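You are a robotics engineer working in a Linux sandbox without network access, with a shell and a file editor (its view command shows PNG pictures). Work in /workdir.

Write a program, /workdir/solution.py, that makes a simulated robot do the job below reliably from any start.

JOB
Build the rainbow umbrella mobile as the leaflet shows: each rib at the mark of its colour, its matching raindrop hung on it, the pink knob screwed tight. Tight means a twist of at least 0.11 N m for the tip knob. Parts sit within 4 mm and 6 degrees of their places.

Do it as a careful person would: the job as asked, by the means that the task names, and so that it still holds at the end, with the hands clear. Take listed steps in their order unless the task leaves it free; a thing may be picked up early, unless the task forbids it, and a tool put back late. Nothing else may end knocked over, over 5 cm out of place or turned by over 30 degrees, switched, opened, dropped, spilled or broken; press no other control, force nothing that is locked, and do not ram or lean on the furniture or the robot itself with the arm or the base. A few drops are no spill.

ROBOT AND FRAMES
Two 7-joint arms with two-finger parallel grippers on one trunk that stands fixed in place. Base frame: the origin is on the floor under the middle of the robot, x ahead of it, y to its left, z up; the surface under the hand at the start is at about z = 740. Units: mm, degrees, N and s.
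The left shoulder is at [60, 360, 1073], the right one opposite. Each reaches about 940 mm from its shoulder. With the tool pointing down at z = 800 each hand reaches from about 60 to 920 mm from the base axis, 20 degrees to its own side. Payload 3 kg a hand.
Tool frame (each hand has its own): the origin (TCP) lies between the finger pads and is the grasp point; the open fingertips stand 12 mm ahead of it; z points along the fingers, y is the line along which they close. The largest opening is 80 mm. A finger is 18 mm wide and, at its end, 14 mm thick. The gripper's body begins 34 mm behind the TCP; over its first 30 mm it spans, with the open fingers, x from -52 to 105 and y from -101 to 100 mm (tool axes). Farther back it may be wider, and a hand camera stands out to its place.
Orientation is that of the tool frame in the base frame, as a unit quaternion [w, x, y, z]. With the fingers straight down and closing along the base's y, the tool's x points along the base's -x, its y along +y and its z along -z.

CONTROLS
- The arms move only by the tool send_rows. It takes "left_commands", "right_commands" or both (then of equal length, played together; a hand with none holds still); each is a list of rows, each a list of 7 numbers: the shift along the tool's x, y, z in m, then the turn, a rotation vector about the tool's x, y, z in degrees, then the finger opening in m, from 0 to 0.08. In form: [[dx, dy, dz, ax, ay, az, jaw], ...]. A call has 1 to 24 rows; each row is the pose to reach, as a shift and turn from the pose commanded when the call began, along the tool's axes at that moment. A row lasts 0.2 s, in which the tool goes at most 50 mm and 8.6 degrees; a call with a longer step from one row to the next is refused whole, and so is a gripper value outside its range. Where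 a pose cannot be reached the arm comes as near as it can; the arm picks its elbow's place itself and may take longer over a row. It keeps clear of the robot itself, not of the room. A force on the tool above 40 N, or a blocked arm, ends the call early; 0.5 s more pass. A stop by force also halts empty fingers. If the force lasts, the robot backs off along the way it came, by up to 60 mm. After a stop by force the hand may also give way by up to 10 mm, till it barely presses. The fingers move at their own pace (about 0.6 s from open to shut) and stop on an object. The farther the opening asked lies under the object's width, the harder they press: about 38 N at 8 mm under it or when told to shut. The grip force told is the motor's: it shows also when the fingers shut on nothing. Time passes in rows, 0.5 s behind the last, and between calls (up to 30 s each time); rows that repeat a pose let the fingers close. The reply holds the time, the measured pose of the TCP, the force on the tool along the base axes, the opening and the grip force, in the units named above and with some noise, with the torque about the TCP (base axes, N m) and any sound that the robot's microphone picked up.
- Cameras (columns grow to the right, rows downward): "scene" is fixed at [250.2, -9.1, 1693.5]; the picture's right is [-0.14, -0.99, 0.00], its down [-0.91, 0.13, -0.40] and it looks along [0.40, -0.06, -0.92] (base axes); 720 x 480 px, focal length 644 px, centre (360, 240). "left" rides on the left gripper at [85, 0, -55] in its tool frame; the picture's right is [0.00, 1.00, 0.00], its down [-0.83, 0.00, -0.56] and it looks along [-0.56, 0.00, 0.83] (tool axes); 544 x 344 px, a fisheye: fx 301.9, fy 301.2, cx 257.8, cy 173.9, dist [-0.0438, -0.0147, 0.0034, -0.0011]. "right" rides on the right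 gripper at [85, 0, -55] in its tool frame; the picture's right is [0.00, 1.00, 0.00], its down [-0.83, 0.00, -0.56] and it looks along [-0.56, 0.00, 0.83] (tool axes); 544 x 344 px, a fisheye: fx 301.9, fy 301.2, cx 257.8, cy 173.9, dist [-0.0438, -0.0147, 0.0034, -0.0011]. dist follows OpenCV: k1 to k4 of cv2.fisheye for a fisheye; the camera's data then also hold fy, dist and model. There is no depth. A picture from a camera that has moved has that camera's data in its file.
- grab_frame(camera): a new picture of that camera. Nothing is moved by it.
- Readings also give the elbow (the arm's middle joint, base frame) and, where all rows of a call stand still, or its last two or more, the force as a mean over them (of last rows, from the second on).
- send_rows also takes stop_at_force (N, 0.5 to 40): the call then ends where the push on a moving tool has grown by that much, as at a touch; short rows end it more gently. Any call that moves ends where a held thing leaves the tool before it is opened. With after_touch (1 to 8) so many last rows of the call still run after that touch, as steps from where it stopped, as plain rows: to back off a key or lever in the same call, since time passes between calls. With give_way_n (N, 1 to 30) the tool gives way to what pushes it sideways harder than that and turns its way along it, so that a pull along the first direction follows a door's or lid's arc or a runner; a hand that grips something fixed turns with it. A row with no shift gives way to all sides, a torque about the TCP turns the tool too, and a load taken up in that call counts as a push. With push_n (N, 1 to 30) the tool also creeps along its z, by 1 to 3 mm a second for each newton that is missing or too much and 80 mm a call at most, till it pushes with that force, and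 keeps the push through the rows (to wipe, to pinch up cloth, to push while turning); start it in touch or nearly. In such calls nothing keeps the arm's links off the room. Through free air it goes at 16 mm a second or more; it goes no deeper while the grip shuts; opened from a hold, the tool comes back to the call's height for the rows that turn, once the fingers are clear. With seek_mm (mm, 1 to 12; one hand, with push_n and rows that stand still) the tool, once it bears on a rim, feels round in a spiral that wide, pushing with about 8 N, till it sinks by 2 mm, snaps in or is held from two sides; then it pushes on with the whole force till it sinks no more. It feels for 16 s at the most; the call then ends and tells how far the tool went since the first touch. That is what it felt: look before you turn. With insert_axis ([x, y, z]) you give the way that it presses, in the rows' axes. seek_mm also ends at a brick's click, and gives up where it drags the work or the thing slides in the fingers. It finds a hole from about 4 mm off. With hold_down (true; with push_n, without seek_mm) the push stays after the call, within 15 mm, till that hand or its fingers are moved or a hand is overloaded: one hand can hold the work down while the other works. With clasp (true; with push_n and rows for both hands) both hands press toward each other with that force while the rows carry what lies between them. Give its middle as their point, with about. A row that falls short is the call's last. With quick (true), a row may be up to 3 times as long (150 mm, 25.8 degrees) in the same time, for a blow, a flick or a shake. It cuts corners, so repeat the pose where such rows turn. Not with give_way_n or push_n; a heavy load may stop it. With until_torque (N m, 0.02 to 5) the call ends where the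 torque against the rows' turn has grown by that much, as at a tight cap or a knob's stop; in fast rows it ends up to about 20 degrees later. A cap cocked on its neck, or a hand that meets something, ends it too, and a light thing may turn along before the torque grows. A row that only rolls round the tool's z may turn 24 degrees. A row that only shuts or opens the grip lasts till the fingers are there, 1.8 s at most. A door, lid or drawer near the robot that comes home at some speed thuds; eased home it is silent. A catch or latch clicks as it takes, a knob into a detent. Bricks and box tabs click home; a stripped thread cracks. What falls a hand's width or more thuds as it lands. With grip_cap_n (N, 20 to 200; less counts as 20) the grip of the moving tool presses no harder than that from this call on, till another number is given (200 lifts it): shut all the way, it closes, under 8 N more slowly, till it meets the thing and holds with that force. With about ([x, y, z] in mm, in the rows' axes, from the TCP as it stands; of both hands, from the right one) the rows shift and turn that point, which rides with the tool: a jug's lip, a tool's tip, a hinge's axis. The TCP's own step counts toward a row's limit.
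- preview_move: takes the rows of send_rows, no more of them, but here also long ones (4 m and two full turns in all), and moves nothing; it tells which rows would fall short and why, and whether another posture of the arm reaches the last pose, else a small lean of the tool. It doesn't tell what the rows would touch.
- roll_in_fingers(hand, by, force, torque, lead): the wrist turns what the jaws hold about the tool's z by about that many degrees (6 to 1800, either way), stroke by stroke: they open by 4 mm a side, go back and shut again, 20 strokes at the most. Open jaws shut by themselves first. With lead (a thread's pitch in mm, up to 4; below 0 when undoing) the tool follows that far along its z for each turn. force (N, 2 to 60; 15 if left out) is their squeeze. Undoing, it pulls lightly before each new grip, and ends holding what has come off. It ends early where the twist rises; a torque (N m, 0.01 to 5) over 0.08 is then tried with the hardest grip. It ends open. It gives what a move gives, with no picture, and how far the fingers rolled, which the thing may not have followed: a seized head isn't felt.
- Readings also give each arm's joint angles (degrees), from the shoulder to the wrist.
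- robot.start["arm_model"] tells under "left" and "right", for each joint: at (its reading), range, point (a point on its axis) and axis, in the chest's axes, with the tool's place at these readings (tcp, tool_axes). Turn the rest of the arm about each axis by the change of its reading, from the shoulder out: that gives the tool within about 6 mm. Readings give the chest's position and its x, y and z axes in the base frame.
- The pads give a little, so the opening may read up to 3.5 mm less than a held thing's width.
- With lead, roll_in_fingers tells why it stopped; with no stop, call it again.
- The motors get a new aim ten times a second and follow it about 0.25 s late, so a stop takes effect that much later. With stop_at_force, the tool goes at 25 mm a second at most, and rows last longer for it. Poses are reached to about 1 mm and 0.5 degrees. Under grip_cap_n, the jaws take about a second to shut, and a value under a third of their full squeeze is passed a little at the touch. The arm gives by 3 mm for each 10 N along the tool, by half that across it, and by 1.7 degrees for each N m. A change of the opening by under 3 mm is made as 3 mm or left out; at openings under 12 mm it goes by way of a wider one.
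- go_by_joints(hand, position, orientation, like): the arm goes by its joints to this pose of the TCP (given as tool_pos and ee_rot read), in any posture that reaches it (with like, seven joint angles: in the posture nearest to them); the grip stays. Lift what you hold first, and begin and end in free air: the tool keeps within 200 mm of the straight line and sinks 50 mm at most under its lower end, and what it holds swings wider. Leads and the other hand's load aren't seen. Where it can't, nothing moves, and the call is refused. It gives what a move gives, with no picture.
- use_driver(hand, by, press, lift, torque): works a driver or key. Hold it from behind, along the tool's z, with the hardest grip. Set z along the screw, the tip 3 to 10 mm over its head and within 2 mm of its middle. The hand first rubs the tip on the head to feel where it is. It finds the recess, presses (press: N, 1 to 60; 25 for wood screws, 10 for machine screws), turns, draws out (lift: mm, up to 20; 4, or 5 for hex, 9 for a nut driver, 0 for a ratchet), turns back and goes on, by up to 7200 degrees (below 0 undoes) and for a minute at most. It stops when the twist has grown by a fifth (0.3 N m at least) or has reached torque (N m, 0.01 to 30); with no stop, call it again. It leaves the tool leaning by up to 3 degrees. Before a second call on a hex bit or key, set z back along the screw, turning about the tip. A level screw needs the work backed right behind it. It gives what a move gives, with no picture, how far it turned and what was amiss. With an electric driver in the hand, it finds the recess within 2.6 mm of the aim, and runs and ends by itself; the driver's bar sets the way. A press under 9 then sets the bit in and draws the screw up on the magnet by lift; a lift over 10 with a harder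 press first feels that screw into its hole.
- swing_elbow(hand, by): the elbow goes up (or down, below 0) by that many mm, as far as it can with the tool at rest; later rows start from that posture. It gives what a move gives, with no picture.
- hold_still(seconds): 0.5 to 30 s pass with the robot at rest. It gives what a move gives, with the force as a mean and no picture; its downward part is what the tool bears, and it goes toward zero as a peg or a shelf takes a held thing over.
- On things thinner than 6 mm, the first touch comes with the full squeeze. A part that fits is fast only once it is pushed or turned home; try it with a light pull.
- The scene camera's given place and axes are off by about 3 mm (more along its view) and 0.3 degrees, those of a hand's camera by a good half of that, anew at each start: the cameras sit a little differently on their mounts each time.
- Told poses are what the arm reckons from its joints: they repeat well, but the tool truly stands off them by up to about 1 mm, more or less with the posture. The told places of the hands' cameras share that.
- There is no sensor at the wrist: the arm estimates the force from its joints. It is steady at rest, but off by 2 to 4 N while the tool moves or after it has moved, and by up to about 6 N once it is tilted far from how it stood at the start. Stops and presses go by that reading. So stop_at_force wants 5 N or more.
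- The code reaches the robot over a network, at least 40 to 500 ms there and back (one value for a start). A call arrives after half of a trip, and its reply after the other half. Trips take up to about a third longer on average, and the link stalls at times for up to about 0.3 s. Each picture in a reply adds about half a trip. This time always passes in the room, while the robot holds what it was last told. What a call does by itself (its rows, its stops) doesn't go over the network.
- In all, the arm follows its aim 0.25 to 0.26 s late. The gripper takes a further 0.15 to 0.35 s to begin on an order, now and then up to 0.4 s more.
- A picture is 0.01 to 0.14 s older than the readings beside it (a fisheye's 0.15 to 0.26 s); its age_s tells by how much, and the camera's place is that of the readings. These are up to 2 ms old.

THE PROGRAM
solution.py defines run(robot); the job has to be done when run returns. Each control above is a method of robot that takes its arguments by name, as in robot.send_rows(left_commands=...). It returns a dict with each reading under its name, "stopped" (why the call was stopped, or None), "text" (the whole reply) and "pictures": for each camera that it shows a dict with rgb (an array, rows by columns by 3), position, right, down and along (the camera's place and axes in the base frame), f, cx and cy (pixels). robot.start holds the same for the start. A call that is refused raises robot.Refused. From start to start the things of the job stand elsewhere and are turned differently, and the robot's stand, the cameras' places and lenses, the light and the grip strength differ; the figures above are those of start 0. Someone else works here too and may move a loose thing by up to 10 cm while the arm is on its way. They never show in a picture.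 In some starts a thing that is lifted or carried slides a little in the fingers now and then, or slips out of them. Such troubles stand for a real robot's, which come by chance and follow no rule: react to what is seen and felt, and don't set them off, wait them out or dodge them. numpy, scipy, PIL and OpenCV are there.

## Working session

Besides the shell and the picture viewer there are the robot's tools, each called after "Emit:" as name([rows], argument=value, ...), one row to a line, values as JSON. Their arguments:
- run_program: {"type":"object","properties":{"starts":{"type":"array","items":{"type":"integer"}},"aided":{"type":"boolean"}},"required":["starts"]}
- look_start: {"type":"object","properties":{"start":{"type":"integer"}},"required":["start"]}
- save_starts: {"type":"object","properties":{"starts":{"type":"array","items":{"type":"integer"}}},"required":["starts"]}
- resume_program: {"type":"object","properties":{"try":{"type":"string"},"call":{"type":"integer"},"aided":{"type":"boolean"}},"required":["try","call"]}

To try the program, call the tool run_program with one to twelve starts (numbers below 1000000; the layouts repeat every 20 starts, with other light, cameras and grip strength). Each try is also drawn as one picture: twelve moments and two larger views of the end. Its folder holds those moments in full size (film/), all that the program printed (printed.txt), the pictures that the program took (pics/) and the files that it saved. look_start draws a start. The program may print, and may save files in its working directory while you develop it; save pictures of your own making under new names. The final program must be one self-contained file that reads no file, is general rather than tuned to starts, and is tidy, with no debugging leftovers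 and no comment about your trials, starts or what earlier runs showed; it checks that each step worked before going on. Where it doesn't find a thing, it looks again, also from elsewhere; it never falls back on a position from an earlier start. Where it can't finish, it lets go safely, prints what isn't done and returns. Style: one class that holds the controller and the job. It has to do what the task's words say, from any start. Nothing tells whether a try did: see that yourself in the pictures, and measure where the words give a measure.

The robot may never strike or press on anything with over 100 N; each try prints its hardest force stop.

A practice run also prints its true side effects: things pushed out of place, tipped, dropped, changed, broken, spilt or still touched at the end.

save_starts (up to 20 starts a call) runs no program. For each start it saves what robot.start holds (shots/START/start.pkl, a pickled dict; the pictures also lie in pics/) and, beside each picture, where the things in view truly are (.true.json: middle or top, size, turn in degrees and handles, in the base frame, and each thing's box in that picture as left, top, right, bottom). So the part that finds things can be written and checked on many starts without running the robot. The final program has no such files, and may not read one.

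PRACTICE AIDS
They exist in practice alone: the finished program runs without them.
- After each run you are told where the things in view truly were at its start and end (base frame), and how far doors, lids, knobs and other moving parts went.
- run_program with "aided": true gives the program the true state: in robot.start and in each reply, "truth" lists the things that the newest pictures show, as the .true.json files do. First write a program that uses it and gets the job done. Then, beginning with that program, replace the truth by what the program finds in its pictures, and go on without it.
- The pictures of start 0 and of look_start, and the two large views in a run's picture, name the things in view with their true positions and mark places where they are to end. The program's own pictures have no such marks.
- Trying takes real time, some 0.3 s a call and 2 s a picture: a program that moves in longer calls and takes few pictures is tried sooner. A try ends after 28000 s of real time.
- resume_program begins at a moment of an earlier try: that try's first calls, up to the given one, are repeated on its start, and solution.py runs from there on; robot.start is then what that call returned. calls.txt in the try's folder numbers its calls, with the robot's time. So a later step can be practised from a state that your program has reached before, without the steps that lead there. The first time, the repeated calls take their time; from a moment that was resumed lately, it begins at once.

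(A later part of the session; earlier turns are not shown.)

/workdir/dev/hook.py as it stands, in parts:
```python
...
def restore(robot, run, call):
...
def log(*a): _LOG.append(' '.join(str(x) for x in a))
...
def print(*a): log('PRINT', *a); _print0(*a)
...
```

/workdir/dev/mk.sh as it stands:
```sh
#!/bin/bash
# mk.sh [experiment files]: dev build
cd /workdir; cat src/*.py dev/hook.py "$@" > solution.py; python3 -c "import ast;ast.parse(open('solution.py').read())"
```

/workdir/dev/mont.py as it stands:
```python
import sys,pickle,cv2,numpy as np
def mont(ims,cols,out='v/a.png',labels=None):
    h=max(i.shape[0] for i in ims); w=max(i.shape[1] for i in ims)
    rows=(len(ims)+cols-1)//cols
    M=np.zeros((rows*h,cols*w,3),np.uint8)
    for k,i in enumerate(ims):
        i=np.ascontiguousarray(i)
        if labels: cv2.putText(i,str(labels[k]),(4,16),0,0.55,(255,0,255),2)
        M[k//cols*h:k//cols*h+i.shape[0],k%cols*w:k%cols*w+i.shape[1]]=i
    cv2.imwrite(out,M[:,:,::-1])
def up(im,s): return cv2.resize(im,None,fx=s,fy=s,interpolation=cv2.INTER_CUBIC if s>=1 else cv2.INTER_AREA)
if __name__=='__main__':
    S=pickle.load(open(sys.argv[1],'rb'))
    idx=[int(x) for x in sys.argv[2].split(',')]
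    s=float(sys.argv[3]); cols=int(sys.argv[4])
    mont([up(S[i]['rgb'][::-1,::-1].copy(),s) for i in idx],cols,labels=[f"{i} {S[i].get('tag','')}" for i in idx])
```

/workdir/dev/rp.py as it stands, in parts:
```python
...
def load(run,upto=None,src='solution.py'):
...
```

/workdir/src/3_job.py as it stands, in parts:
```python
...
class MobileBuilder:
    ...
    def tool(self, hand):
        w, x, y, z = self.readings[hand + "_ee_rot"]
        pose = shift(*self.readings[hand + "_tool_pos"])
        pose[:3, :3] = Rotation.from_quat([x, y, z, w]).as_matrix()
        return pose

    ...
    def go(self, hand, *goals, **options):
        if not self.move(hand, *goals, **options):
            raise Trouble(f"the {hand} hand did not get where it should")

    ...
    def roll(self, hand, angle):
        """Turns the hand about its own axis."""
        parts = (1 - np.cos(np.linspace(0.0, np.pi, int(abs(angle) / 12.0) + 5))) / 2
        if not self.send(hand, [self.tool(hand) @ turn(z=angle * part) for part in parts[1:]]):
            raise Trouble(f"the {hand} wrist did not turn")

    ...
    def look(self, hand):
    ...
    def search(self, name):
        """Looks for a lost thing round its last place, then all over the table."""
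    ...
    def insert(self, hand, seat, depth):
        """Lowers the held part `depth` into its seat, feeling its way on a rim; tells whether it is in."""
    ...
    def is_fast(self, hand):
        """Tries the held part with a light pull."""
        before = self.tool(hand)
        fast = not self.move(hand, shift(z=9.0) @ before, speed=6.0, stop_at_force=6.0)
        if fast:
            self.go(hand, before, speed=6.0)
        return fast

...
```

```bash
cd /workdir && cat src/1_geometry.py; cat dev/off.py
```

```text
"""Builds the rainbow umbrella mobile: ribs, crown ring, knob, raindrops.

Everything is found with the two hand cameras. Outline models of the parts are fitted to the
edges in the pictures, first coarsely from above and then from close by before each grip and
each placing. Poses are 4 x 4 matrices; units are mm, degrees, N and s.
"""
from collections import Counter, namedtuple
from itertools import product

import cv2
import numpy as np
from numpy.linalg import inv, norm
from scipy.optimize import linear_sum_assignment
from scipy.spatial import KDTree
from scipy.spatial.transform import Rotation


# ------------------------------------------------------------------ poses

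def shift(x=0.0, y=0.0, z=0.0):
    pose = np.eye(4)
    pose[:3, 3] = x, y, z
    return pose


def turn(x=0.0, y=0.0, z=0.0):
    """The pose turned by the rotation vector x, y, z."""
    pose = np.eye(4)
    pose[:3, :3] = Rotation.from_rotvec([x, y, z], degrees=True).as_matrix()
    return pose


def twist(step):
    return shift(*step[:3]) @ turn(*step[3:])


def untwist(pose):
    return np.r_[pose[:3, 3], Rotation.from_matrix(pose[:3, :3]).as_rotvec(degrees=True)]


def carry(pose, points):
    return np.asarray(points, float) @ pose[:3, :3].T + pose[:3, 3]


def spot(pose):
    return pose[:3, 3]


def bearing(vector):
    return np.degrees(np.arctan2(vector[1], vector[0]))


def wrap(angle, middle=0.0):
    return (angle - middle + 180.0) % 360.0 - 180.0 + middle


def lean(pose):
    """The angle between a pose's z and the vertical."""
    return np.degrees(np.arccos(np.clip(abs(pose[2, 2]), 0.0, 1.0)))


def unit(vectors):
    return vectors / np.maximum(norm(vectors, axis=-1, keepdims=True), 1e-9)


def least_turn(a, b):
    """The rotation vector that takes one direction to another."""
    axis = np.cross(a, b)
    return unit(axis) * np.degrees(np.arctan2(norm(axis), np.dot(a, b)))


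def turned(pose, rotation, about):
    """The pose turned by a rotation vector about a point."""
    return shift(*about) @ turn(*rotation) @ shift(*-about) @ pose


def arc(x, z, radius, first, last, count):
    angles = np.radians(np.linspace(first, last, count))
    return [(x + radius * np.cos(a), z + radius * np.sin(a)) for a in angles]


DOWN = turn(y=180.0)        # fingers down, hand camera toward the robot


# ------------------------------------------------------------------ shapes
# A shape has edge samples (point, tangent, the normals of the two faces that meet there and
# the outward direction), solids that hide what lies behind them, and points on its skin.

def shape(edges=(), solids=(), skin=()):
    return {"edges": np.array(edges, float).reshape(-1, 5, 3), "solids": list(solids),
            "skin": np.array(skin, float).reshape(-1, 3)}


def box(low, high):
    """A solid: its pose, its corners and no outline."""
    return np.eye(4), np.minimum(low, high), np.maximum(low, high), None


def prism(loops, half, pose=np.eye(4)):
    """A solid with an outline in x and z (four cells a mm) that reaches `half` along y."""
    low, high = np.min(loops[0], 0), np.max(loops[0], 0)
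    cells = np.zeros(np.ceil((high - low)[::-1] * 4 + 1).astype(int), np.uint8)
    cv2.fillPoly(cells, [np.int32(np.round((np.array(p) - low) * 4)) for p in loops], 1)
    return pose, np.array([low[0], -half, low[1]]), np.array([high[0], half, high[1]]), cells


def cylinder(radius, bottom, top):
    return prism([arc(0, 0, radius, 0, 360, 33)], (top - bottom) / 2,
                 shift(z=(top + bottom) / 2) @ turn(x=90))


def along(a, b, step):
    """Points on a line, each in the middle of a piece about `step` long."""
    a, b = np.array(a, float), np.array(b, float)
    count = max(1, round(norm(b - a) / step))
    return [a + (b - a) * (k + 0.5) / count for k in range(count)]


def marking(a, b, outward, facing, step=1.5):
    """Edge samples of a line that shows wherever it isn't hidden."""
    tangent, facing = unit(np.subtract(b, a)), np.array(facing, float)
    return [(p, tangent, facing, -facing, outward) for p in along(a, b, step)]


def plate(loops, half=2.0):
    """A flat part: an outline (counterclockwise) with holes (clockwise) in x and z."""
    edges, y = [], np.array([0.0, 1.0, 0.0])
    for loop in loops:
        corners = np.array([(x, 0.0, z) for x, z in loop])
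        tangents = unit(np.roll(corners, -1, 0) - corners)
        walls = np.cross(y, tangents)
        for k, (a, b) in enumerate(zip(corners, np.roll(corners, -1, 0))):
            for p in along(a, b, 2.0):
                edges += [(p + side * half * y, tangents[k], walls[k], side * y, walls[k] + side * y)
                          for side in (-1, 1)]
            if walls[k] @ tangents[k - 1] > 0.05:
                edges += [(a + part * half * y, y, walls[k - 1], walls[k], walls[k - 1] + walls[k])
                          for part in (-0.45, -0.15, 0.15, 0.45)]
    skin = np.array([edge[0] for edge in edges])[::3]
    return shape(edges, [prism(loops, half)], skin)


def lathe(profile, solids, facets=48):
    """A round part: a profile (radius, height), counterclockwise, turned about z."""
    edges, corners = [], np.array([(r, 0.0, z) for r, z in profile])
    tangents = unit(np.diff(corners, axis=0))
    walls = np.cross([0.0, 1.0, 0.0], tangents)
    before, after = turn(z=-180 / facets), turn(z=180 / facets)
    for k, wall in enumerate(walls):
        edges += [(p, tangents[k], carry(before, wall), carry(after, wall), wall)
                  for p in along(corners[k], corners[k + 1], 1.5)]
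        if k:
            edges.append((corners[k], (0, 1, 0), walls[k - 1], wall, walls[k - 1] + wall))
    edges = np.concatenate([carry(turn(z=360 * k / facets), edges) for k in range(facets)])
    return shape(edges, solids, edges[::7, 0])


def hole_shape():
    """The crown ring's hole, which shows as a darker spot."""
    rim = marking((3.25, -0.5, RING_HEIGHT), (3.25, 0.5, RING_HEIGHT), (1, 0, 0), (0, 0, 1))
    return shape([carry(turn(z=angle), rim) for angle in range(0, 360, 20)])


def ring_shape():
    """The crown ring, from the middle of its bottom."""
    ring = lathe([(0, 0), (RING_RADIUS, 0), (RING_RADIUS, RING_HEIGHT), (0, RING_HEIGHT)],
                 [cylinder(RING_RADIUS - 0.2, 0, RING_HEIGHT - 0.1)])
    return {**ring, "edges": np.concatenate([ring["edges"], hole_shape()["edges"]])}


def hub_shape():
    """The stand, from the middle of its hub's top; x points at the red mark."""
    up, edges, tones = (0, 0, 1), [], []
    inner, outer, half = SLOT_RADIUS - 6.6, SLOT_RADIUS + 6.6, 2.75
    slot = marking((inner, -1.5, 0), (inner, 1.5, 0), (-1, 0, 0), up, 1.0)
    mark = []
    for side in (-1, 1):
        slot += marking((inner + 1, side * half, 0), (outer - 1, side * half, 0), (0, side, 0), up)
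        mark += list(carry(turn(z=side * 21.75), marking((30, 0, 0), (36, 0, 0), (0, side, 0), up)))
    for angle in (-19, -16, -13, -10, 10, 13, 16, 19):
        mark += list(carry(turn(z=angle), marking((28.7, -1, 0), (28.7, 1, 0), (-1, 0, 0), up, 2)))
    for k in range(7):
        edges += list(carry(turn(z=k * SECTOR), slot + mark))
        tones += [DARK] * len(slot) + [k] * len(mark)
    drums = [(65, -88, -80), (65, -80, -74), (38, -16, -0.5), (7, 0, POST_TOP), (2.5, POST_TOP, STUD_TOP)]
    skin = [(x, y, top) for radius, _, top in drums for x, y in arc(0, 0, radius, 0, 352.5, 48)]
    return {**shape(edges, [cylinder(*drum) for drum in drums[2:]], skin), "tones": np.array(tones)}


def pads_shape(opening):
    """The black finger pads in the tool frame."""
    edges, front = [], (1, 0, 0)
    for side in (-1, 1):
        def y(depth):
            return side * (opening / 2 + depth)
        edges += marking((8.8, y(9.4), -3), (8.8, y(9.4), 9), (0, side, 0), front, 0.8)
        edges += marking((8.8, y(2), 10.45), (8.8, y(8), 10.45), (0, 0, 1), front, 0.8)
        edges += marking((-7, y(8.3), -4.3), (7, y(8.3), -4.3), (0, side, 0), (0, 0, -1), 1.2)
        edges += marking((-8.8, y(2), -4.3), (-8.8, y(7), -4.3), (-1, 0, 0), (0, 0, -1), 0.8)
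    return shape(edges)


def hand_shape(opening):
    """The gripper with its camera, as boxes in the tool frame."""
    solids = [box((-27, -102, -130), (27, 102, -34)), box((-53, -22, -130), (0, 22, -42)),
              box((-56, -56, -260), (56, 56, -105))]
    for side in (-1, 1):
        gap = side * opening / 2
        solids += [box((-9.5, gap, -5), (9.5, gap + side * 14.5, 12.5)),
                   box((-10, gap + side * 7, -12), (10, gap + side * 20, -3)),
                   box((-11.5, gap + side * 10, -36), (11.5, gap + side * 26, -12))]
    return shape(solids=solids + [box((30, -19, -110), (106, 19, -38))])


def rack_shape(length, width):
    x, y = np.meshgrid(np.linspace(-length / 2, length / 2, 25), np.linspace(-width / 2, width / 2, 13))
    return shape(solids=[box((-length / 2, -width / 2, -RACK_HEIGHT), (length / 2, width / 2, 0))],
                 skin=np.stack([x, y, 0 * x], -1))


COLOURS = ("red", "orange", "yellow", "green", "teal", "blue", "purple")   # round the hub
HUES = np.array([1.0, 25.0, 48.0, 117.0, 178.0, 222.0, 268.0, 338.0])      # these and pink
PINK, DARK = 7, 8

TABLE = 740.0
RACK_HEIGHT = 17.0
HUB_TOP = TABLE + 88.0
POST_TOP, RING_SEAT, KNOB_SEAT, STUD_TOP = 57.0, 58.0, 70.0, 79.0      # over the hub
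SLOT_RADIUS = 21.0
SECTOR = 360.0 / 7
TAB_DEPTH = 14.0
RING_RADIUS, RING_HEIGHT = 18.5, 12.0

# A rib: from the middle of its tab's root, x toward the hook. A raindrop: from its hole.
RIB_OUTLINE = [(-12, 0), (-6, 0), (-6, -12.6), (-4.6, -TAB_DEPTH), (4.6, -TAB_DEPTH), (6, -12.6), (6, 0),
               (15.4, 0), (18.5, 3.7), (23.2, 6.7), (30, 8.1), (37.3, 7.2), (43, 4.3), (46.4, 0), (49.3, 0),
               (52, 3.4), (57.4, 5.1), (63, 3.9), (66.8, 0), (91.9, 0), (93, 3), (89, 8.4), (86.4, 8.5),
               (85.4, 5), (75.8, 5), (73.4, 13), (70.2, 19.7), (65.2, 26.6), (60.1, 32), (49.9, 39.9),
               (39.6, 45.6), (29.4, 49.9), (19.2, 53), (9, 55.4), (-1.3, 57.1), (-12, 58)]
DROP_OUTLINE = arc(0, -27, 18, 166, 374, 19) + arc(0, 35.5, 2.7, 14, 166, 4)
SHAPES = {
    "rib": plate([RIB_OUTLINE]),
    "raindrop": plate([DROP_OUTLINE, arc(0, 0, 7.3, 360, 20, 18)]),
    "ring": ring_shape(),
    "knob": lathe([(0, 0), (12.9, 0), (12.9, 12.9), (12, 16.4), (9.1, 20.3), (4.8, 23), (0, 24)],
                  [cylinder(12.7, 0, 13), cylinder(8, 13, 20)]),
    "stand": hub_shape(),
    "rib rack": rack_shape(234, 124),
    "raindrop rack": rack_shape(213, 114),
}
# Where the parts stand in their racks, from the middle of the rack's top.
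RACK_PLACES = {
    "rib": [shift(35 * k, -42.5, 0) @ turn(z=90) for k in range(-3, 4)],
    "raindrop": [shift(32 * k, 32 if k % 2 else -32, 30) @ turn(z=-90) for k in range(-3, 4)],
}
"""offline: state of a builder just before a recorded call, with the picture of that call"""
import pickle,sys,glob,re
import numpy as np
G={}
exec(''.join(open(f).read() for f in sorted(glob.glob('/workdir/src/*.py'))),G)
globals().update({k:v for k,v in G.items() if not k.startswith('__')})
np.set_printoptions(suppress=True,linewidth=200,precision=2)
class Run:
    def __init__(s,run):
        s.rec=pickle.load(open(f'/workdir/runs/{run}/rec.pkl','rb')); s.st=pickle.load(open(f'/workdir/runs/{run}/states.pkl','rb'))
        s.log=open(f'/workdir/runs/{run}/log.txt').read().split('\n')
    def at(s,call):
        import copy
        class R:
            start=s.rec[0][2]; Refused=RuntimeError
            def grab_frame(r,camera): return s.rec[call][2]
        b=MobileBuilder(R()); d=copy.deepcopy(s.st[call-1]); vars(b).update(d); b.grip={h:Grip(*g) for h,g in b.grip.items()}
        for t in b.things.values(): t['shape']=SHAPES[t['shape']]
        for r in s.rec[:call]: b.readings.update(r[2])
        return b,b.look(s.rec[call][1]['camera'])
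```

```bash
cd /workdir && python3 dev/rp.py pics 044_start703 61,63,71,73 2 1.5 && cp v/a.png v/b.png && python3 dev/rp.py pics 044_start709 225,227,236,238,240,263 2 1.5
```

```text
(no output)
```

View /workdir/v/b.png

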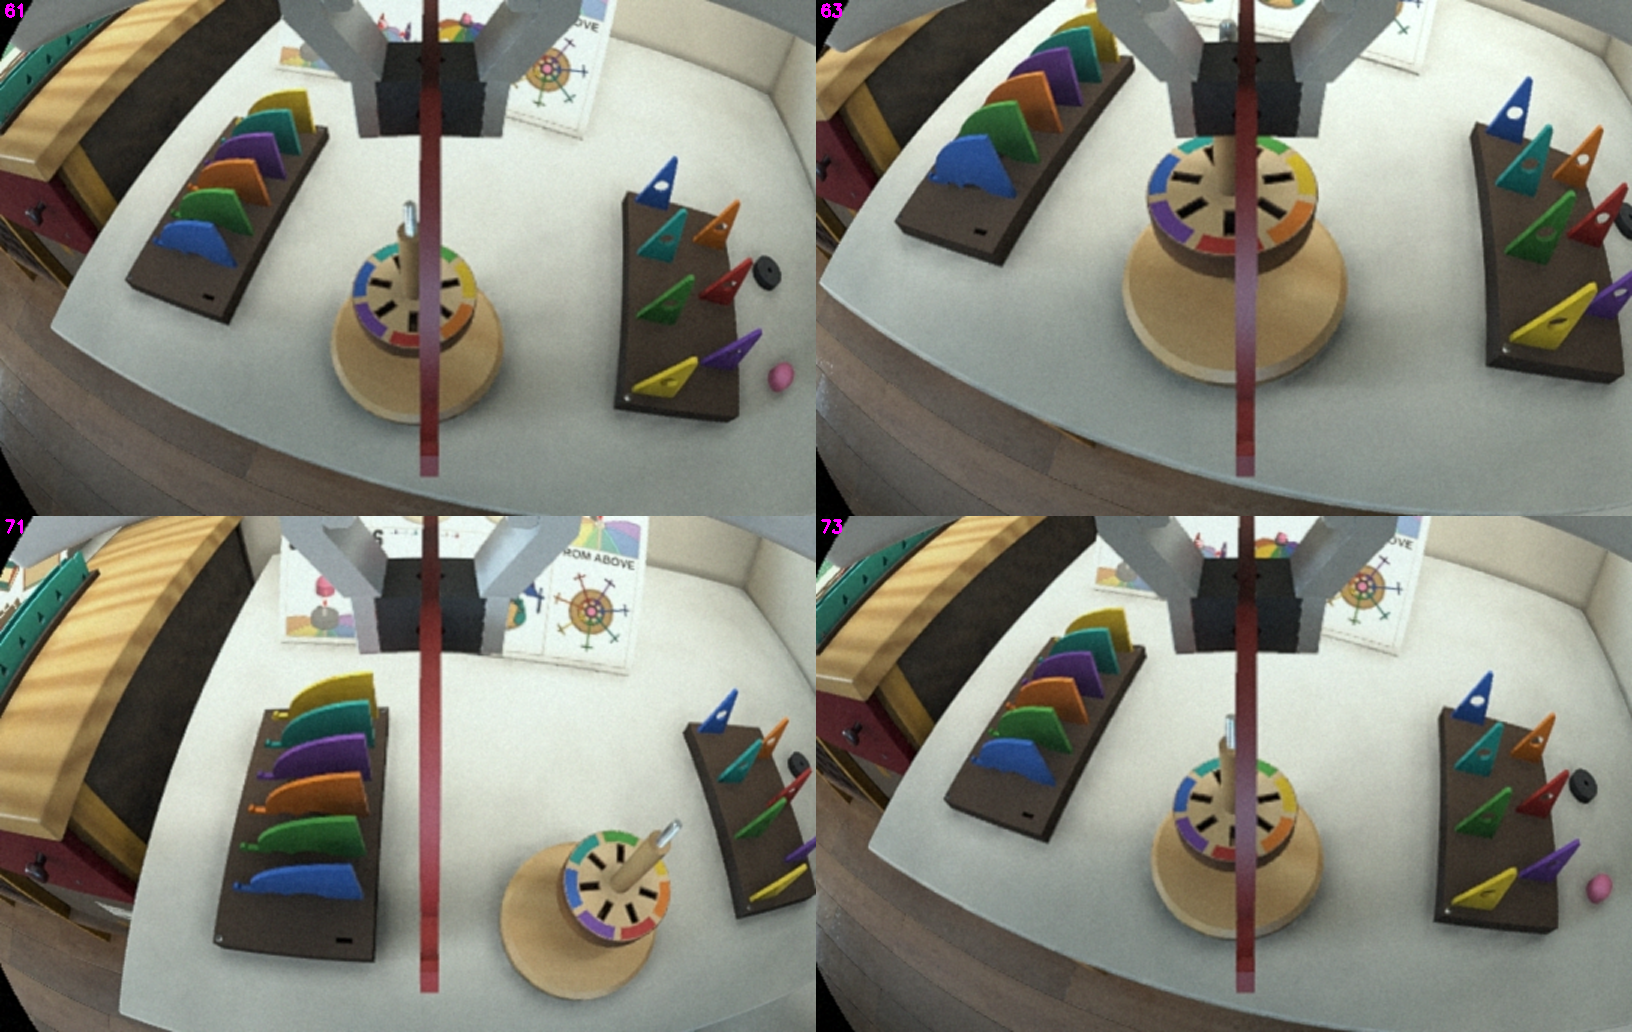

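View /workdir/v/a.png

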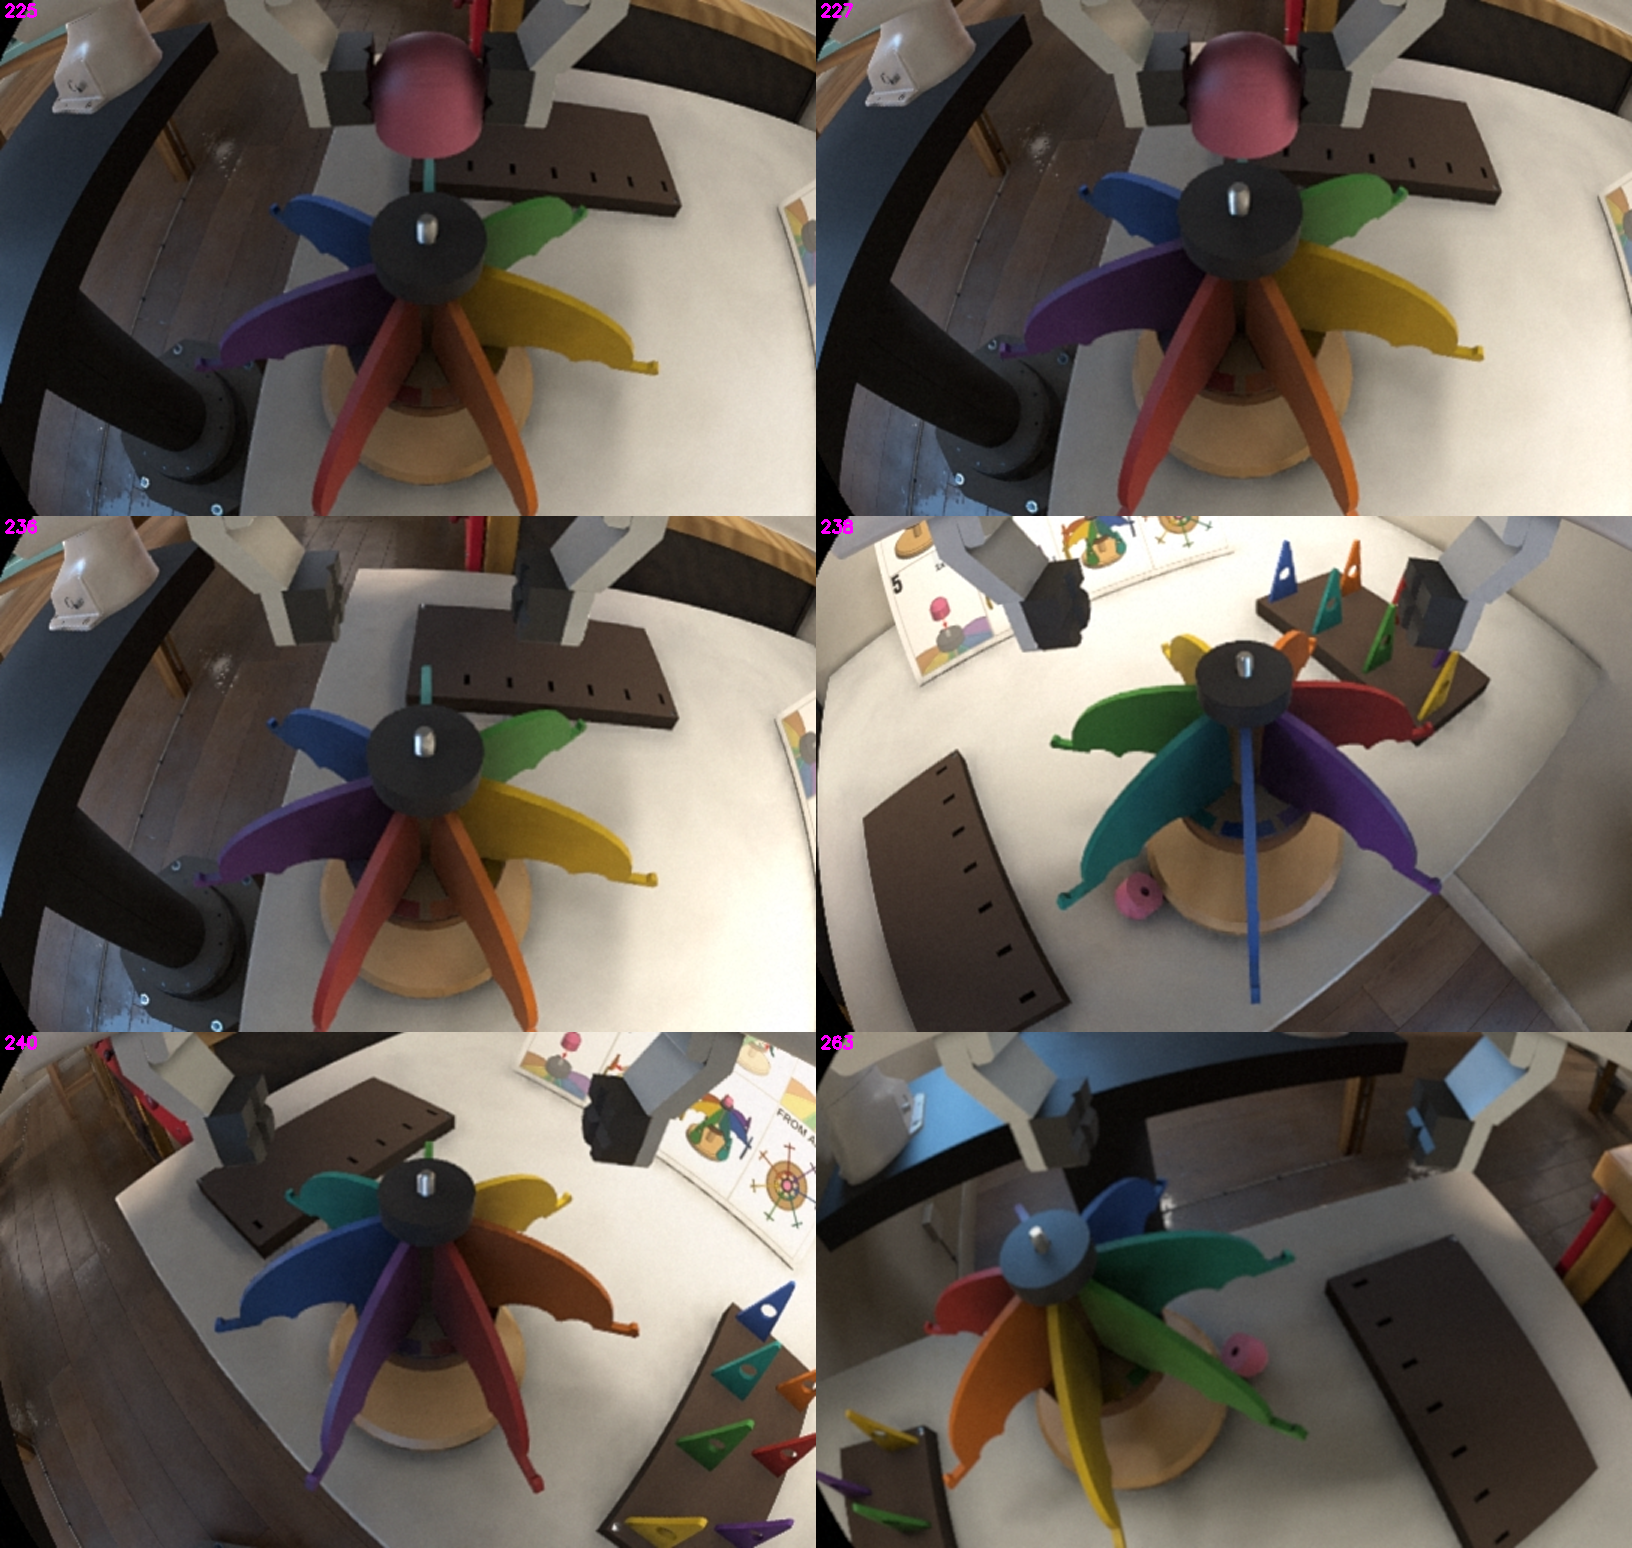

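```bash
cd /workdir && python3 - <<'E'
import glob,re
for f in sorted(glob.glob('runs/0[2-4]*/log.txt')):
    L=open(f).read().split('\n')
    for i,l in enumerate(L):
        if "'by': 360" in l:
            prev=[x for x in L[max(0,i-14):i] if x.startswith('#')][-3:]
            kn=[x for x in L[max(0,i-14):i] if 'knob 7' in x][-1:]
            def s(x):
                m=re.search(r'p \[([^\]]*)\] F \[([^\]]*)\]',x); 
                return (' '.join(m.group(1).split())+' F '+' '.join(m.group(2).split())+(' STOP' if 'STOP' in x else '')+(' seek' if 'seek' in x else '')) if m else 'pic'
            d=re.search(r'd \[([^\]]*)\]',kn[0]).group(1).split() if kn else ['']*6
            print(f[5:17].replace('start',''),'kd',d[0],d[1],d[4],'|',s(prev[-2]).split(' F')[0],'|',s(prev[-1]),'| ->',s(l),L[i+1][10:50])
E
```

```text
020_400 kd 0.01 -1. 0.78 | 551.3 -34.6 923. | 552.1 -35.2 919.8 F -2.5 -3.7 6.7 seek | -> 552.3 -34.2 919.4 F -1.1 -0.8 -0.3  fingers rolled: 360.0 | strokes: 4
020_401 kd 0.46 0.33 -1.38 | 553.1 -40.8 928.7 | 553.2 -41.3 920.8 F 3.9 -1. 4.1 | -> 553.3 -39.3 919.9 F -0.2 -1.2 0.6  fingers rolled: 360.0 | strokes: 4
020_403 kd 1.13 -0.28 -0.74 | 561. -38.1 928.2 | 561.2 -38.1 920.4 F 0.4 -0.2 -0.1 STOP | -> 562.8 -39.5 919.6 F 0.8 0.1 -0.7  fingers rolled: 360.0 | strokes: 4
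020_404 kd 0.69 -0.77 -2.95 | 500.6 -93.4 924.1 | 495.4 -94.5 921.9 F 5.1 2.8 6. seek | -> 493.9 -96.9 920.2 F 0.5 0.4 -2.6  fingers rolled: 360.0 | strokes: 4
020_409 kd -0.17 0.9 0.5 | 562.8 -37.9 928. | 562.8 -38. 920. F -1.3 -3.2 2.9 STOP | -> 562.9 -36.7 919. F -0.5 -0.8 1.4  fingers rolled: 360.0 | strokes: 4
020_412 kd -0.1 -0.78 -0.08 | 593.3 -80.3 923.1 | 592.9 -76.4 917.7 F -0.2 -5.9 10.1 seek | -> 594.1 -69. 915.4 F 0.5 -1.1 0.  fingers rolled: 360.0 | strokes: 3
021_0/l kd 0.27 -0.64 -2.89 | 547.8 -41.8 927.1 | 547.9 -41.3 920.1 F -0.8 -0.3 4.8 | -> 548. -40. 919.4 F -0.8 -0.9 0.2  fingers rolled: 360.0 | strokes: 3
021_1/l kd 0.07 0.47 0.41 | 550.7 -37.2 927.3 | 550.7 -38.2 920.2 F -2.2 -2.6 2.8 STOP | -> 555.4 -35.3 919.4 F 0. 0.3 0.9  fingers rolled: 360.0 | strokes: 3
021_2/l kd -0.04 -0.04 -0.04 | 587. -139. 928.6 | 586.6 -137.9 920.6 F 0.5 -2.6 5.1 | -> 587.1 -136.1 919.7 F 0.9 -2.7 -1.2  head pan, tilt: [-6.5, 44.4] | fingers 
021_4/l kd -0.5 0.32 1.86 | 503. -93.3 927.7 | 503. -92.7 920.2 F 1.4 -0.7 -0.1 STOP | -> 502.9 -93. 919.9 F 0. -1.1 -1.2  fingers rolled: 360.0 | strokes: 4
033_500 kd 0.23 0.31 -0.47 | 549.9 -36.7 927.6 | 549.9 -36.7 920.5 F -0.8 -1.2 0.6 STOP | -> 550.7 -35.6 919.9 F 0.1 0.4 -0.7  fingers rolled: 360.0 | strokes: 3
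033_501 kd 0.49 0.03 -1.7 | 547.3 -36.7 928.3 | 546.9 -36.8 920.4 F 0.4 -1.4 0.3 STOP | -> 547.1 -37.1 919.2 F 0.4 1.1 1.4  head pan, tilt: [-6.2, 45.0] | fingers 
033_502 kd 0.93 -0.46 -1.23 | 592.2 -132.8 927.1 | 591.4 -132.7 920.4 F -4.9 3. 5.8 | -> 591.9 -133.1 918.8 F -0.6 0.8 0.7  fingers rolled: 360.0 | strokes: 4
033_503 kd 0.63 -0.11 -1.89 | 560.1 -37.7 927.6 | 560. -38. 920. F 1.7 1.9 -0.9 STOP | -> 560.5 -37.1 918.9 F 0.8 0.9 -0.9  fingers rolled: 360.0 | strokes: 3
033_504 kd 1.97 0.55 -3.39 | 498. -88.1 928.4 | 497.5 -88.6 921.7 F -0.1 2.3 6.1 | -> 497.4 -88.4 920.7 F -0.4 1.3 0.1  fingers rolled: 360.0 | strokes: 4
033_505 kd -0.45 0.23 0.56 | 550.7 -36.2 928.4 | 550.1 -36.2 920.2 F -1.6 -3.7 5.9 | -> 550. -34.8 918.9 F -0.9 0.4 0.2  fingers rolled: 360.0 | strokes: 3
033_506 kd 0.69 -1.52 -0.86 | 551.3 -34.8 922.5 | 547.8 -33.1 920.2 F 2.4 5.3 7.6 seek | -> 548.4 -42.5 919.2 F 0.2 0.6 -0.1  fingers rolled: 360.0 | strokes: 3
033_507 kd -1.85 -0.77 0.81 | 593.8 -83.7 929. | 593.6 -84. 919.6 F -1. 0.3 2.8 | -> 593.6 -82.8 919.6 F -0.2 -0.6 1.6  fingers rolled: 360.0 | strokes: 4
033_508 kd 0.31 -0.37 -1.37 | 553.5 -36.9 927.2 | 552.4 -36.8 919.5 F 0.1 -0.6 3.8 | -> 552.4 -35.4 918.9 F 0.7 0. -1.7  fingers rolled: 360.0 | strokes: 3
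033_509 kd -0.42 0.53 -2.18 | 560.8 -36.6 928.9 | 561.3 -37.1 920.9 F -1.4 0.9 0.2 STOP | -> 561.4 -36.3 920.1 F -0.2 2. -0.7  fingers rolled: 360.0 | strokes: 4
034_610 kd 0.02 0.96 0.55 | 548.8 -36.3 928.4 | 549.3 -36.6 920.6 F 2.4 0.7 3.1 | -> 549.4 -35.7 920.1 F 0.8 -0.6 -0.6  fingers rolled: 360.0 | strokes: 4
034_611 kd 1.05 0.46 -1.24 | 549.5 -36.6 927.6 | 550.3 -37.1 920. F -0.2 -0.6 5.5 | -> 550.3 -36.6 919.3 F 0.7 1. 0.7  fingers rolled: 360.0 | strokes: 3
034_612 kd -0.1 0.17 0.52 | 589.3 -87.1 927.6 | 589.3 -86.5 920. F -2.2 1.2 5.7 | -> 589.4 -85.8 919.1 F 1.2 0. 0.9  fingers rolled: 360.0 | strokes: 4
034_614 kd 0.84 -0.33 -0.59 | 589.7 -138.2 927.9 | 589.3 -138.8 920.7 F -1.3 2. 4.3 | -> 589.9 -137.4 919.7 F -2.1 1.4 -0.7  fingers rolled: 360.0 | strokes: 4
034_615 kd 1.05 0.01 0.35 | 549.2 -36.4 928.5 | 549.4 -36.3 921.7 F 0.3 -0.1 0.1 STOP | -> 549.7 -36.5 920.1 F 0.7 -0.2 -0.3  fingers rolled: 360.0 | strokes: 3
034_616 kd 0.9 -0.25 0.49 | 589.2 -137.7 927.1 | 589.3 -136.8 920.1 F -1.2 -0.9 3.1 | -> 589.4 -136.1 918.3 F 0.3 -1.9 -1.8  fingers rolled: 360.0 | strokes: 4
034_617 kd 0.88 -0.14 -1.96 | 590. -137. 928.9 | 590.1 -137.6 920.8 F -0.6 0.1 1.5 STOP | -> 590.1 -137.7 919.5 F 0.9 -0.2 -0.5  fingers rolled: 360.0 | strokes: 4
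034_618 kd -0.05 0.38 -0.87 | 552. -32.9 927.8 | 552.6 -33. 920. F -2.4 0.5 5.2 | -> 552.8 -32. 919.5 F -0.6 -0.1 0.  fingers rolled: 360.0 | strokes: 3
034_619 kd 0.62 0.9 -1.91 | 551.4 -36. 928. | 551.6 -37.4 920.3 F 0.8 -0.7 -2.9 STOP | -> 551.7 -38.2 920.1 F 1.3 -0.8 1.7  fingers rolled: 360.0 | strokes: 3
042_600 kd 0.23 -0.56 -1.47 | 551.9 -36.3 928.4 | 551.4 -36.2 920.2 F -3.5 1.3 5.1 | -> 551.6 -35.9 919.4 F 0.5 0.5 0.  head pan, tilt: [-4.9, 47.5] | fingers 
042_601 kd 0.85 0.41 -0.82 | 554.3 -30.9 927.3 | 553.9 -31.5 920.1 F -0.1 -1.7 0.7 STOP | -> 553.9 -32. 919.8 F -0.4 0.4 0.4  fingers rolled: 360.0 | strokes: 3
042_602 kd 0.15 -0.76 0.63 | 588.6 -129.1 927.2 | 587.9 -129.6 919.7 F -3.5 0.4 1.8 STOP | -> 589.8 -129.9 919. F 0.1 1.1 -0.8  fingers rolled: 360.0 | strokes: 4
042_603 kd 0.21 0.76 -1.73 | 558.2 -36.1 927.7 | 558.8 -36.1 919.9 F -0.2 -0.7 4.2 | -> 559.1 -35. 919. F 0.9 -0.8 1.4  fingers rolled: 360.0 | strokes: 3
042_604 kd 0.09 -0.83 0.68 | 502.7 -85.8 927. | 502. -85.2 919.8 F 1. -1.3 0.9 STOP | -> 502.9 -85.5 918.2 F 1.4 -0.2 0.9  fingers rolled: 360.0 | strokes: 4
042_605 kd 0.42 -0.36 -1.07 | 550.9 -32. 927.6 | 550.1 -32. 919.6 F -1.2 0. 0.1 STOP | -> 550.4 -31.7 918.5 F -0.2 -0.1 0.6  fingers rolled: 360.0 | strokes: 3
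042_606 kd 0.29 -0.09 0.03 | 552.9 -34.6 927.9 | 552.5 -34.2 920.2 F -1.2 -0.2 4. | -> 552.5 -33.7 919.1 F -0.4 -0.2 -0.3  fingers rolled: 360.0 | strokes: 4
042_607 kd 0.28 -0.25 -0.55 | 589.2 -88. 927.9 | 588.7 -88.4 920.4 F -3.2 -0.1 5.3 | -> 588.7 -86.1 919.1 F -1.2 -0.7 1.6  fingers rolled: 360.0 | strokes: 4
042_608 kd 0.32 0.52 -1.03 | 551.5 -32.3 928.4 | 551.2 -31.9 920.7 F 1.7 -1.2 4.6 | -> 550.9 -30.4 919.2 F -1.3 -1.1 0.5  fingers rolled: 360.0 | strokes: 4
042_609 kd -0.62 0.24 -3.09 | 557.6 -41.9 923.5 | 549.7 -48.7 920.9 F 4.1 5.7 7.4 seek | -> 546.8 -53.6 919.1 F 2.8 0.3 0.6  fingers rolled: 360.0 | strokes: 4
043_602 kd 0.25 -0.92 0.34 | 594. -134.8 927.9 | 592.5 -135.1 920.1 F -1.7 0.7 0.3 STOP | -> 592.5 -135.4 918.9 F -1.2 -0.1 0.1  fingers rolled: 360.0 | strokes: 3
043_605 kd 0.24 -0.38 0.33 | 550.2 -33.7 928.7 | 549.4 -34.1 920.4 F -1.5 -0.9 4. | -> 549.2 -34.6 919.7 F 0.1 -1.1 0.  fingers rolled: 360.0 | strokes: 3
043_606 kd 0.35 -0.55 -1.22 | 551.5 -34.1 927.4 | 551. -34.1 920.1 F -0.9 0. 4.5 | -> 551. -34.9 919. F -0.4 2. -0.7  fingers rolled: 360.0 | strokes: 3
043_609 kd -0.06 0.27 -0.7 | 559.9 -36.4 921.4 | 558.5 -36.8 918.2 F 3.2 1.4 7.9 seek | -> 558.3 -36.3 916.1 F 0.8 0.9 -0.6  fingers rolled: 360.0 | strokes: 3
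044_702 kd -0.16 -0.06 0.18 | 590.3 -136. 928. | 589.8 -136.1 919.9 F -1.8 -2.1 5.9 | -> 589.9 -136.2 918.9 F -0.9 0.9 0.6  fingers rolled: 360.0 | strokes: 4
044_704 kd 0.11 -0.34 -1.47 | 497.5 -91.4 928.3 | 497.4 -91.2 921.2 F -1.2 1.1 0.6 STOP | -> 497.4 -89.5 919.9 F -1.1 1.1 0.  fingers rolled: 360.0 | strokes: 4
044_705 kd -0.34 -0.16 0.99 | 553.1 -36.9 928.3 | 552.8 -37.3 921.1 F 1. 2. 0.8 STOP | -> 552.4 -36.5 919.8 F 0.1 0.5 -1.8  fingers rolled: 360.0 | strokes: 3
044_707 kd 0.06 -0.77 -0.79 | 591.5 -86.3 927.5 | 590.8 -86.3 919.8 F -0.5 -0.3 1.3 STOP | -> 591.8 -88.6 919. F 0.2 -0.7 -0.1  fingers rolled: 360.0 | strokes: 3
044_709 kd 1.9 -0.83 -2.27 | 559.6 -34.5 927.5 | 559.2 -34.4 920.2 F -2.7 0.3 -2.7 STOP | -> 561.6 -34. 919.9 F 0.9 1.8 1.8 STOP  heard: thud | fingers rolled: 190.0 | s
044_712 kd 0.18 -0.68 -0.22 | 591.9 -92.8 927.9 | 591.8 -91.8 919.7 F -5.2 0. 2. STOP | -> 596.6 -91.4 918.8 F -3.1 -1.3 1.  fingers rolled: 360.0 | strokes: 4
044_714 kd 1.23 -1.1 -1. | 593.3 -134.5 922.1 | 594.3 -134.7 919.7 F -1. 3.3 7.4 seek | -> 595.2 -135.7 919.2 F 0.3 0.6 1.2  fingers rolled: 360.0 | strokes: 4
```

```bash
cd /workdir && grep -n "roll_in" -B8 -A2 runs/044_start709/calls.txt | cut -c1-160; ls -t dev; cat dev/x9.py; cat dev/x12.py 2>/dev/null | head -30
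```

```text
223-223 442.5 s send_rows
224-224 445.1 s send_rows
225-225 445.3 s grab_frame
226-226 446.7 s send_rows
227-227 446.9 s grab_frame
228-228 449.1 s send_rows
229-229 450.4 s send_rows
230-230 453.2 s send_rows
231:231 473.9 s roll_in_fingers
232-232 475.5 s send_rows
233-233 477.4 s send_rows
elb.py
var.py
hook.py
x13.py
ask.py
mc2.py
x12.py
x11.py
xr.py
dev.py
off.py
rv.py
S
L
x10.py
cases.py
j8.py
j7.py
gb.py
x9.py
el.py
src_v2
restate.py
sol021.py
mc.py
fe2.py
fe.py
fe3.py
src_v1
he.py
an.py
tu.py
dr.py
x8.py
x7.py
tip.py
th.py
slides.py
jn.py
x6.py
yw.py
fin.py
rg.py
rh.py
ds.py
tr.py
x5.py
ed.py
plan.py
x4.py
x3.py
k2.py
k1.py
x2.py
lay.py
ref5.py
ref4.py
ref3.py
ref2.py
ref1.py
x1.py
rp.py
t5.py
mk.sh
t4.py
t3.py
ov.py
t2.py
t0.py
t1.py
e4.py
o2.py
o1.py
f1.py
cal2.py
cal1.py
e3.py
e2.py
base.py
geo.py
mont.py
e1.py

# deliberate slip-outs in the ordinary job
_take0 = MobileBuilder.take
P_SLIP = {'rib': 0.12, 'raindrop': 0.15, 'ring': 0.4, 'knob': 0.4}
def _take(self, name, hands, goal):
    if not hasattr(self, 'rng'): self.rng = np.random.default_rng(int(abs(self.robot.start['left_tool_pos'][0]) * 10 + sum(p['rgb'].sum() % 1000 for p in self.robot.start.get('pictures', {}).values()))); self.seen = set(); self.slip = {}
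    self.slip = {}
    if name in self.racked or name in ('ring', 'knob') and name not in self.seen:
        if self.rng.random() < P_SLIP.get(kind_of(name), 0.0):
            self.seen.add(name); u = self.rng.random()
            self.slip[name] = self.rng.uniform(*((5, 25) if u < 0.15 else (25, 210) if u < 0.55 else (210, 600)))
    hand = _take0(self, name, hands, goal)
    log('TOOK', name, hand, brief(self.held[hand][1]), 'use', self.grip[hand].use, 'w', self.width(hand))
    return hand
MobileBuilder.take = _take
_send0 = MobileBuilder.send
def _send(self, hand, poses, start=None, **options):
    name = self.held.get(hand, [None])[0]
    if name in getattr(self, 'slip', {}):
        path = np.cumsum(norm(np.diff([spot(p) for p in [self.tool(hand), *poses]], axis=0), axis=1))
        if path[-1] > self.slip[name]:
            k = int(np.argmax(path > self.slip.pop(name)))
            _send0(self, hand, poses[:k + 1], start, **options)
            log('DROP', name, brief(self.pose(name)))
            self.set_fingers(hand, 8.0 + self.width(hand)); self.set_fingers(hand, 0.0)
            return False
        self.slip[name] -= path[-1]
    return _send0(self, hand, poses, start, **options)
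MobileBuilder.send = _send
_srch0 = MobileBuilder.search
def _srch(self, name):
    was = name in self.lost; _srch0(self, name)
    if was: log('FOUND', name, brief(self.pose(name)))
MobileBuilder.search = _srch

def probe(b, hand, name, tag):
    v = b.look(hand); rib = rib_of(name); r0 = b.pose(rib)
    pr, s1, _ = b.match([v], [rib], [2, 0.5, 0.3, 0.2, 0.2, 0.5], reaches=(8, 5, 3, 2))
    ms = [b.match([v], [name], [2, 0.5, 0.5, 5, 1, 2], turned(b.pose(name), r0[:3, 1] * a, spot(b.pose(name))), reaches=(8, 5, 3, 2)) for a in (0, -5, -10, -15, -20)]
    pd, s2, _ = max(ms, key=lambda m: m[2]); rel = inv(pr @ NOTCH) @ pd
    log('PROBE', name, tag, 'rib', untwist(inv(r0) @ pr)[:3], '%.2f' % s1, 'pivot', carry(rel, (0, 0, 7.3)), 'tilt %.1f' % np.degrees(np.arcsin(rel[0, 2])), '%.2f' % s2, 'w', b.width(hand))
def experiment(robot):
    b = restore(robot, '034_start610', 263)
    for name, (out, up, tilt, op, way) in zip(RAINDROPS, VARIANTS):
        hand = b.thread(name)
        probe(b, hand, name, 'threaded')
        b.move(hand, b.tool_for(hand, b.hook(hand, name, out, up, tilt)), speed=8.0, stop_at_force=7.0)
        probe(b, hand, name, 'lowered')
        b.release(hand, op)
        probe(b, hand, name, 'opened')
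        b.go(hand, shift(*b.pose(rib_of(name))[:3, :3] @ way) @ b.tool(hand), speed=8.0)
        probe(b, hand, name, 'left')
        b.opening[hand] = 22.0; b.rise(hand, 25.0)
        probe(b, hand, name, 'risen')
        b.set_pose(name, b.hook(hand, name, 1, 0, 0)); b.mounted.append(name)
VARIANTS = [(-1.8, -0.4, 15, 7.5, (-5.5, 0, 17)), (-3.5, 0.3, 21, 7.5, (-9, 0, 18)), (-3.5, 0.3, 21, 12, (-9, 0, 18)), (-3.5, 1.6, 21, 7.5, (-9, 0, 18))]
```

```bash
cd /workdir && cat > dev/x14.py <<'E'

def experiment(robot):
    b = restore(robot, '044_start709', 230)
    h = 'right'
    b.look(h)
    t0 = b.tool(h)
    log('fast', b.is_fast(h))
    b.look(h)
    b.go(h, t0, speed=6.0)
    b.roll(h, 60.0)
    b.look(h)
    log('fast', b.is_fast(h))
    b.look(h)
E
dev/mk.sh dev/x14.py
```

```text
(no output)
```

Emit:
resume_program(try="044_start709", call=230)

```text
start 709: the program ran to its end; ended at 465 s after 9 calls; force stops 0; side effects: mobile knob is still touched; picture: runs/045_start709/film.png
truly, at the start (base frame, mm): mobile stand middle [647.0, -72.0, 824.0], turned 136.0 degrees; umbrella rib middle [545.0, 183.0, 779.0], turned 90.0 degrees; raindrop pendant middle [650.0, -287.0, 784.0], turned -90.0 degrees; umbrella rib middle [650.0, 183.0, 779.0], turned 90.0 degrees; raindrop pendant middle [714.0, -287.0, 784.0], turned -90.0 degrees; umbrella rib middle [755.0, 183.0, 779.0], turned 90.0 degrees; raindrop pendant middle [554.0, -223.0, 784.0], turned -90.0 degrees; umbrella rib middle [615.0, 183.0, 779.0], turned 90.0 degrees; raindrop pendant middle [618.0, -223.0, 784.0], turned -90.0 degrees; umbrella rib middle [720.0, 183.0, 779.0], turned 90.0 degrees; raindrop pendant middle [682.0, -223.0, 784.0], turned -90.0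 degrees; umbrella rib middle [580.0, 183.0, 779.0], turned 90.0 degrees; raindrop pendant middle [746.0, -223.0, 784.0], turned -90.0 degrees; umbrella rib middle [685.0, 183.0, 779.0], turned 90.0 degrees; raindrop pendant middle [586.0, -287.0, 784.0], turned -90.0 degrees; crown ring middle [797.0, 49.0, 746.0], turned -55.0 degrees
truly, at the end (base frame, mm): mobile stand middle [559.0, -34.0, 824.0], turned 132.0 degrees; umbrella rib middle [536.0, -92.0, 849.0], turned -112.0 degrees; raindrop pendant middle [650.0, -287.0, 784.0], turned -90.0 degrees; umbrella rib middle [590.0, -89.0, 849.0], turned -60.0 degrees; raindrop pendant middle [714.0, -287.0, 784.0], turned -90.0 degrees; umbrella rib middle [621.0, -44.0, 849.0], turned -9.0 degrees; raindrop pendant middle [554.0, -223.0, 784.0], turned -90.0 degrees; umbrella rib middle [605.0, 8.0, 849.0], turned 42.0 degrees; raindrop pendant middle [618.0, -223.0, 784.0], turned -90.0 degrees; umbrella rib middle [555.0, 28.0, 849.0], turned 94.0 degrees; raindrop pendant middle [682.0, -223.0, 784.0], turned -90.0 degrees; umbrella rib middle [508.0, 2.0, 849.0], turned 145.0 degrees; raindrop pendant middle [746.0, -223.0, 784.0], turned -90.0 degrees; umbrella rib middle [499.0, -53.0, 849.0], turned -163.0 degrees; raindrop pendant middle [586.0, -287.0, 784.0], turned -90.0 degrees; crown ring middle [560.0, -34.0, 893.0], turned 178.0 degrees
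```

```bash
cd /workdir && cut -c1-220 runs/045_start709/log.txt; python3 - <<'E'
import sys,pickle; sys.path.insert(0,'dev')
from mont import *
rec=pickle.load(open('runs/045_start709/rec.pkl','rb'))
P=[r[2]['pictures']['right']['rgb'] for r in rec if r[0]=='grab_frame']
mont([up(p[::-1,::-1][0:170,190:380].copy(),4) for p in P],2,labels=list(range(len(P))))
E
```

```text
#1 picture right
#2 send r 10 {'stop_at_force': 6.0} p [560.5 -34.8 931. ] F [-0.4  1.7  0.3] M 0.05 w 25.1 t 456.3 
fast False
#3 picture right
#4 send r 12  p [559.2 -34.3 920. ] F [0.5 0.5 1.6] M -0.1 w 25.1 t 459.6 
#5 send r 9  p [559.5 -34.5 919.8] F [3.1 0.9 0.4] M -0.02 w 25.1 t 462.0 
#6 picture right
#7 send r 10 {'stop_at_force': 6.0} p [558.8 -34.4 919.8] F [ 0.5  1.2 -0.8] M 0.07 w 25.1 t 463.7 STOP stopped in row 4 (right hand): the force on the tool changed by as much as was asked; the 
#8 send r 3  p [559.3 -33.8 919.9] F [-1.3  1.3  0.9] M 0.0 w 25.1 t 464.9 
fast True
#9 picture right
```

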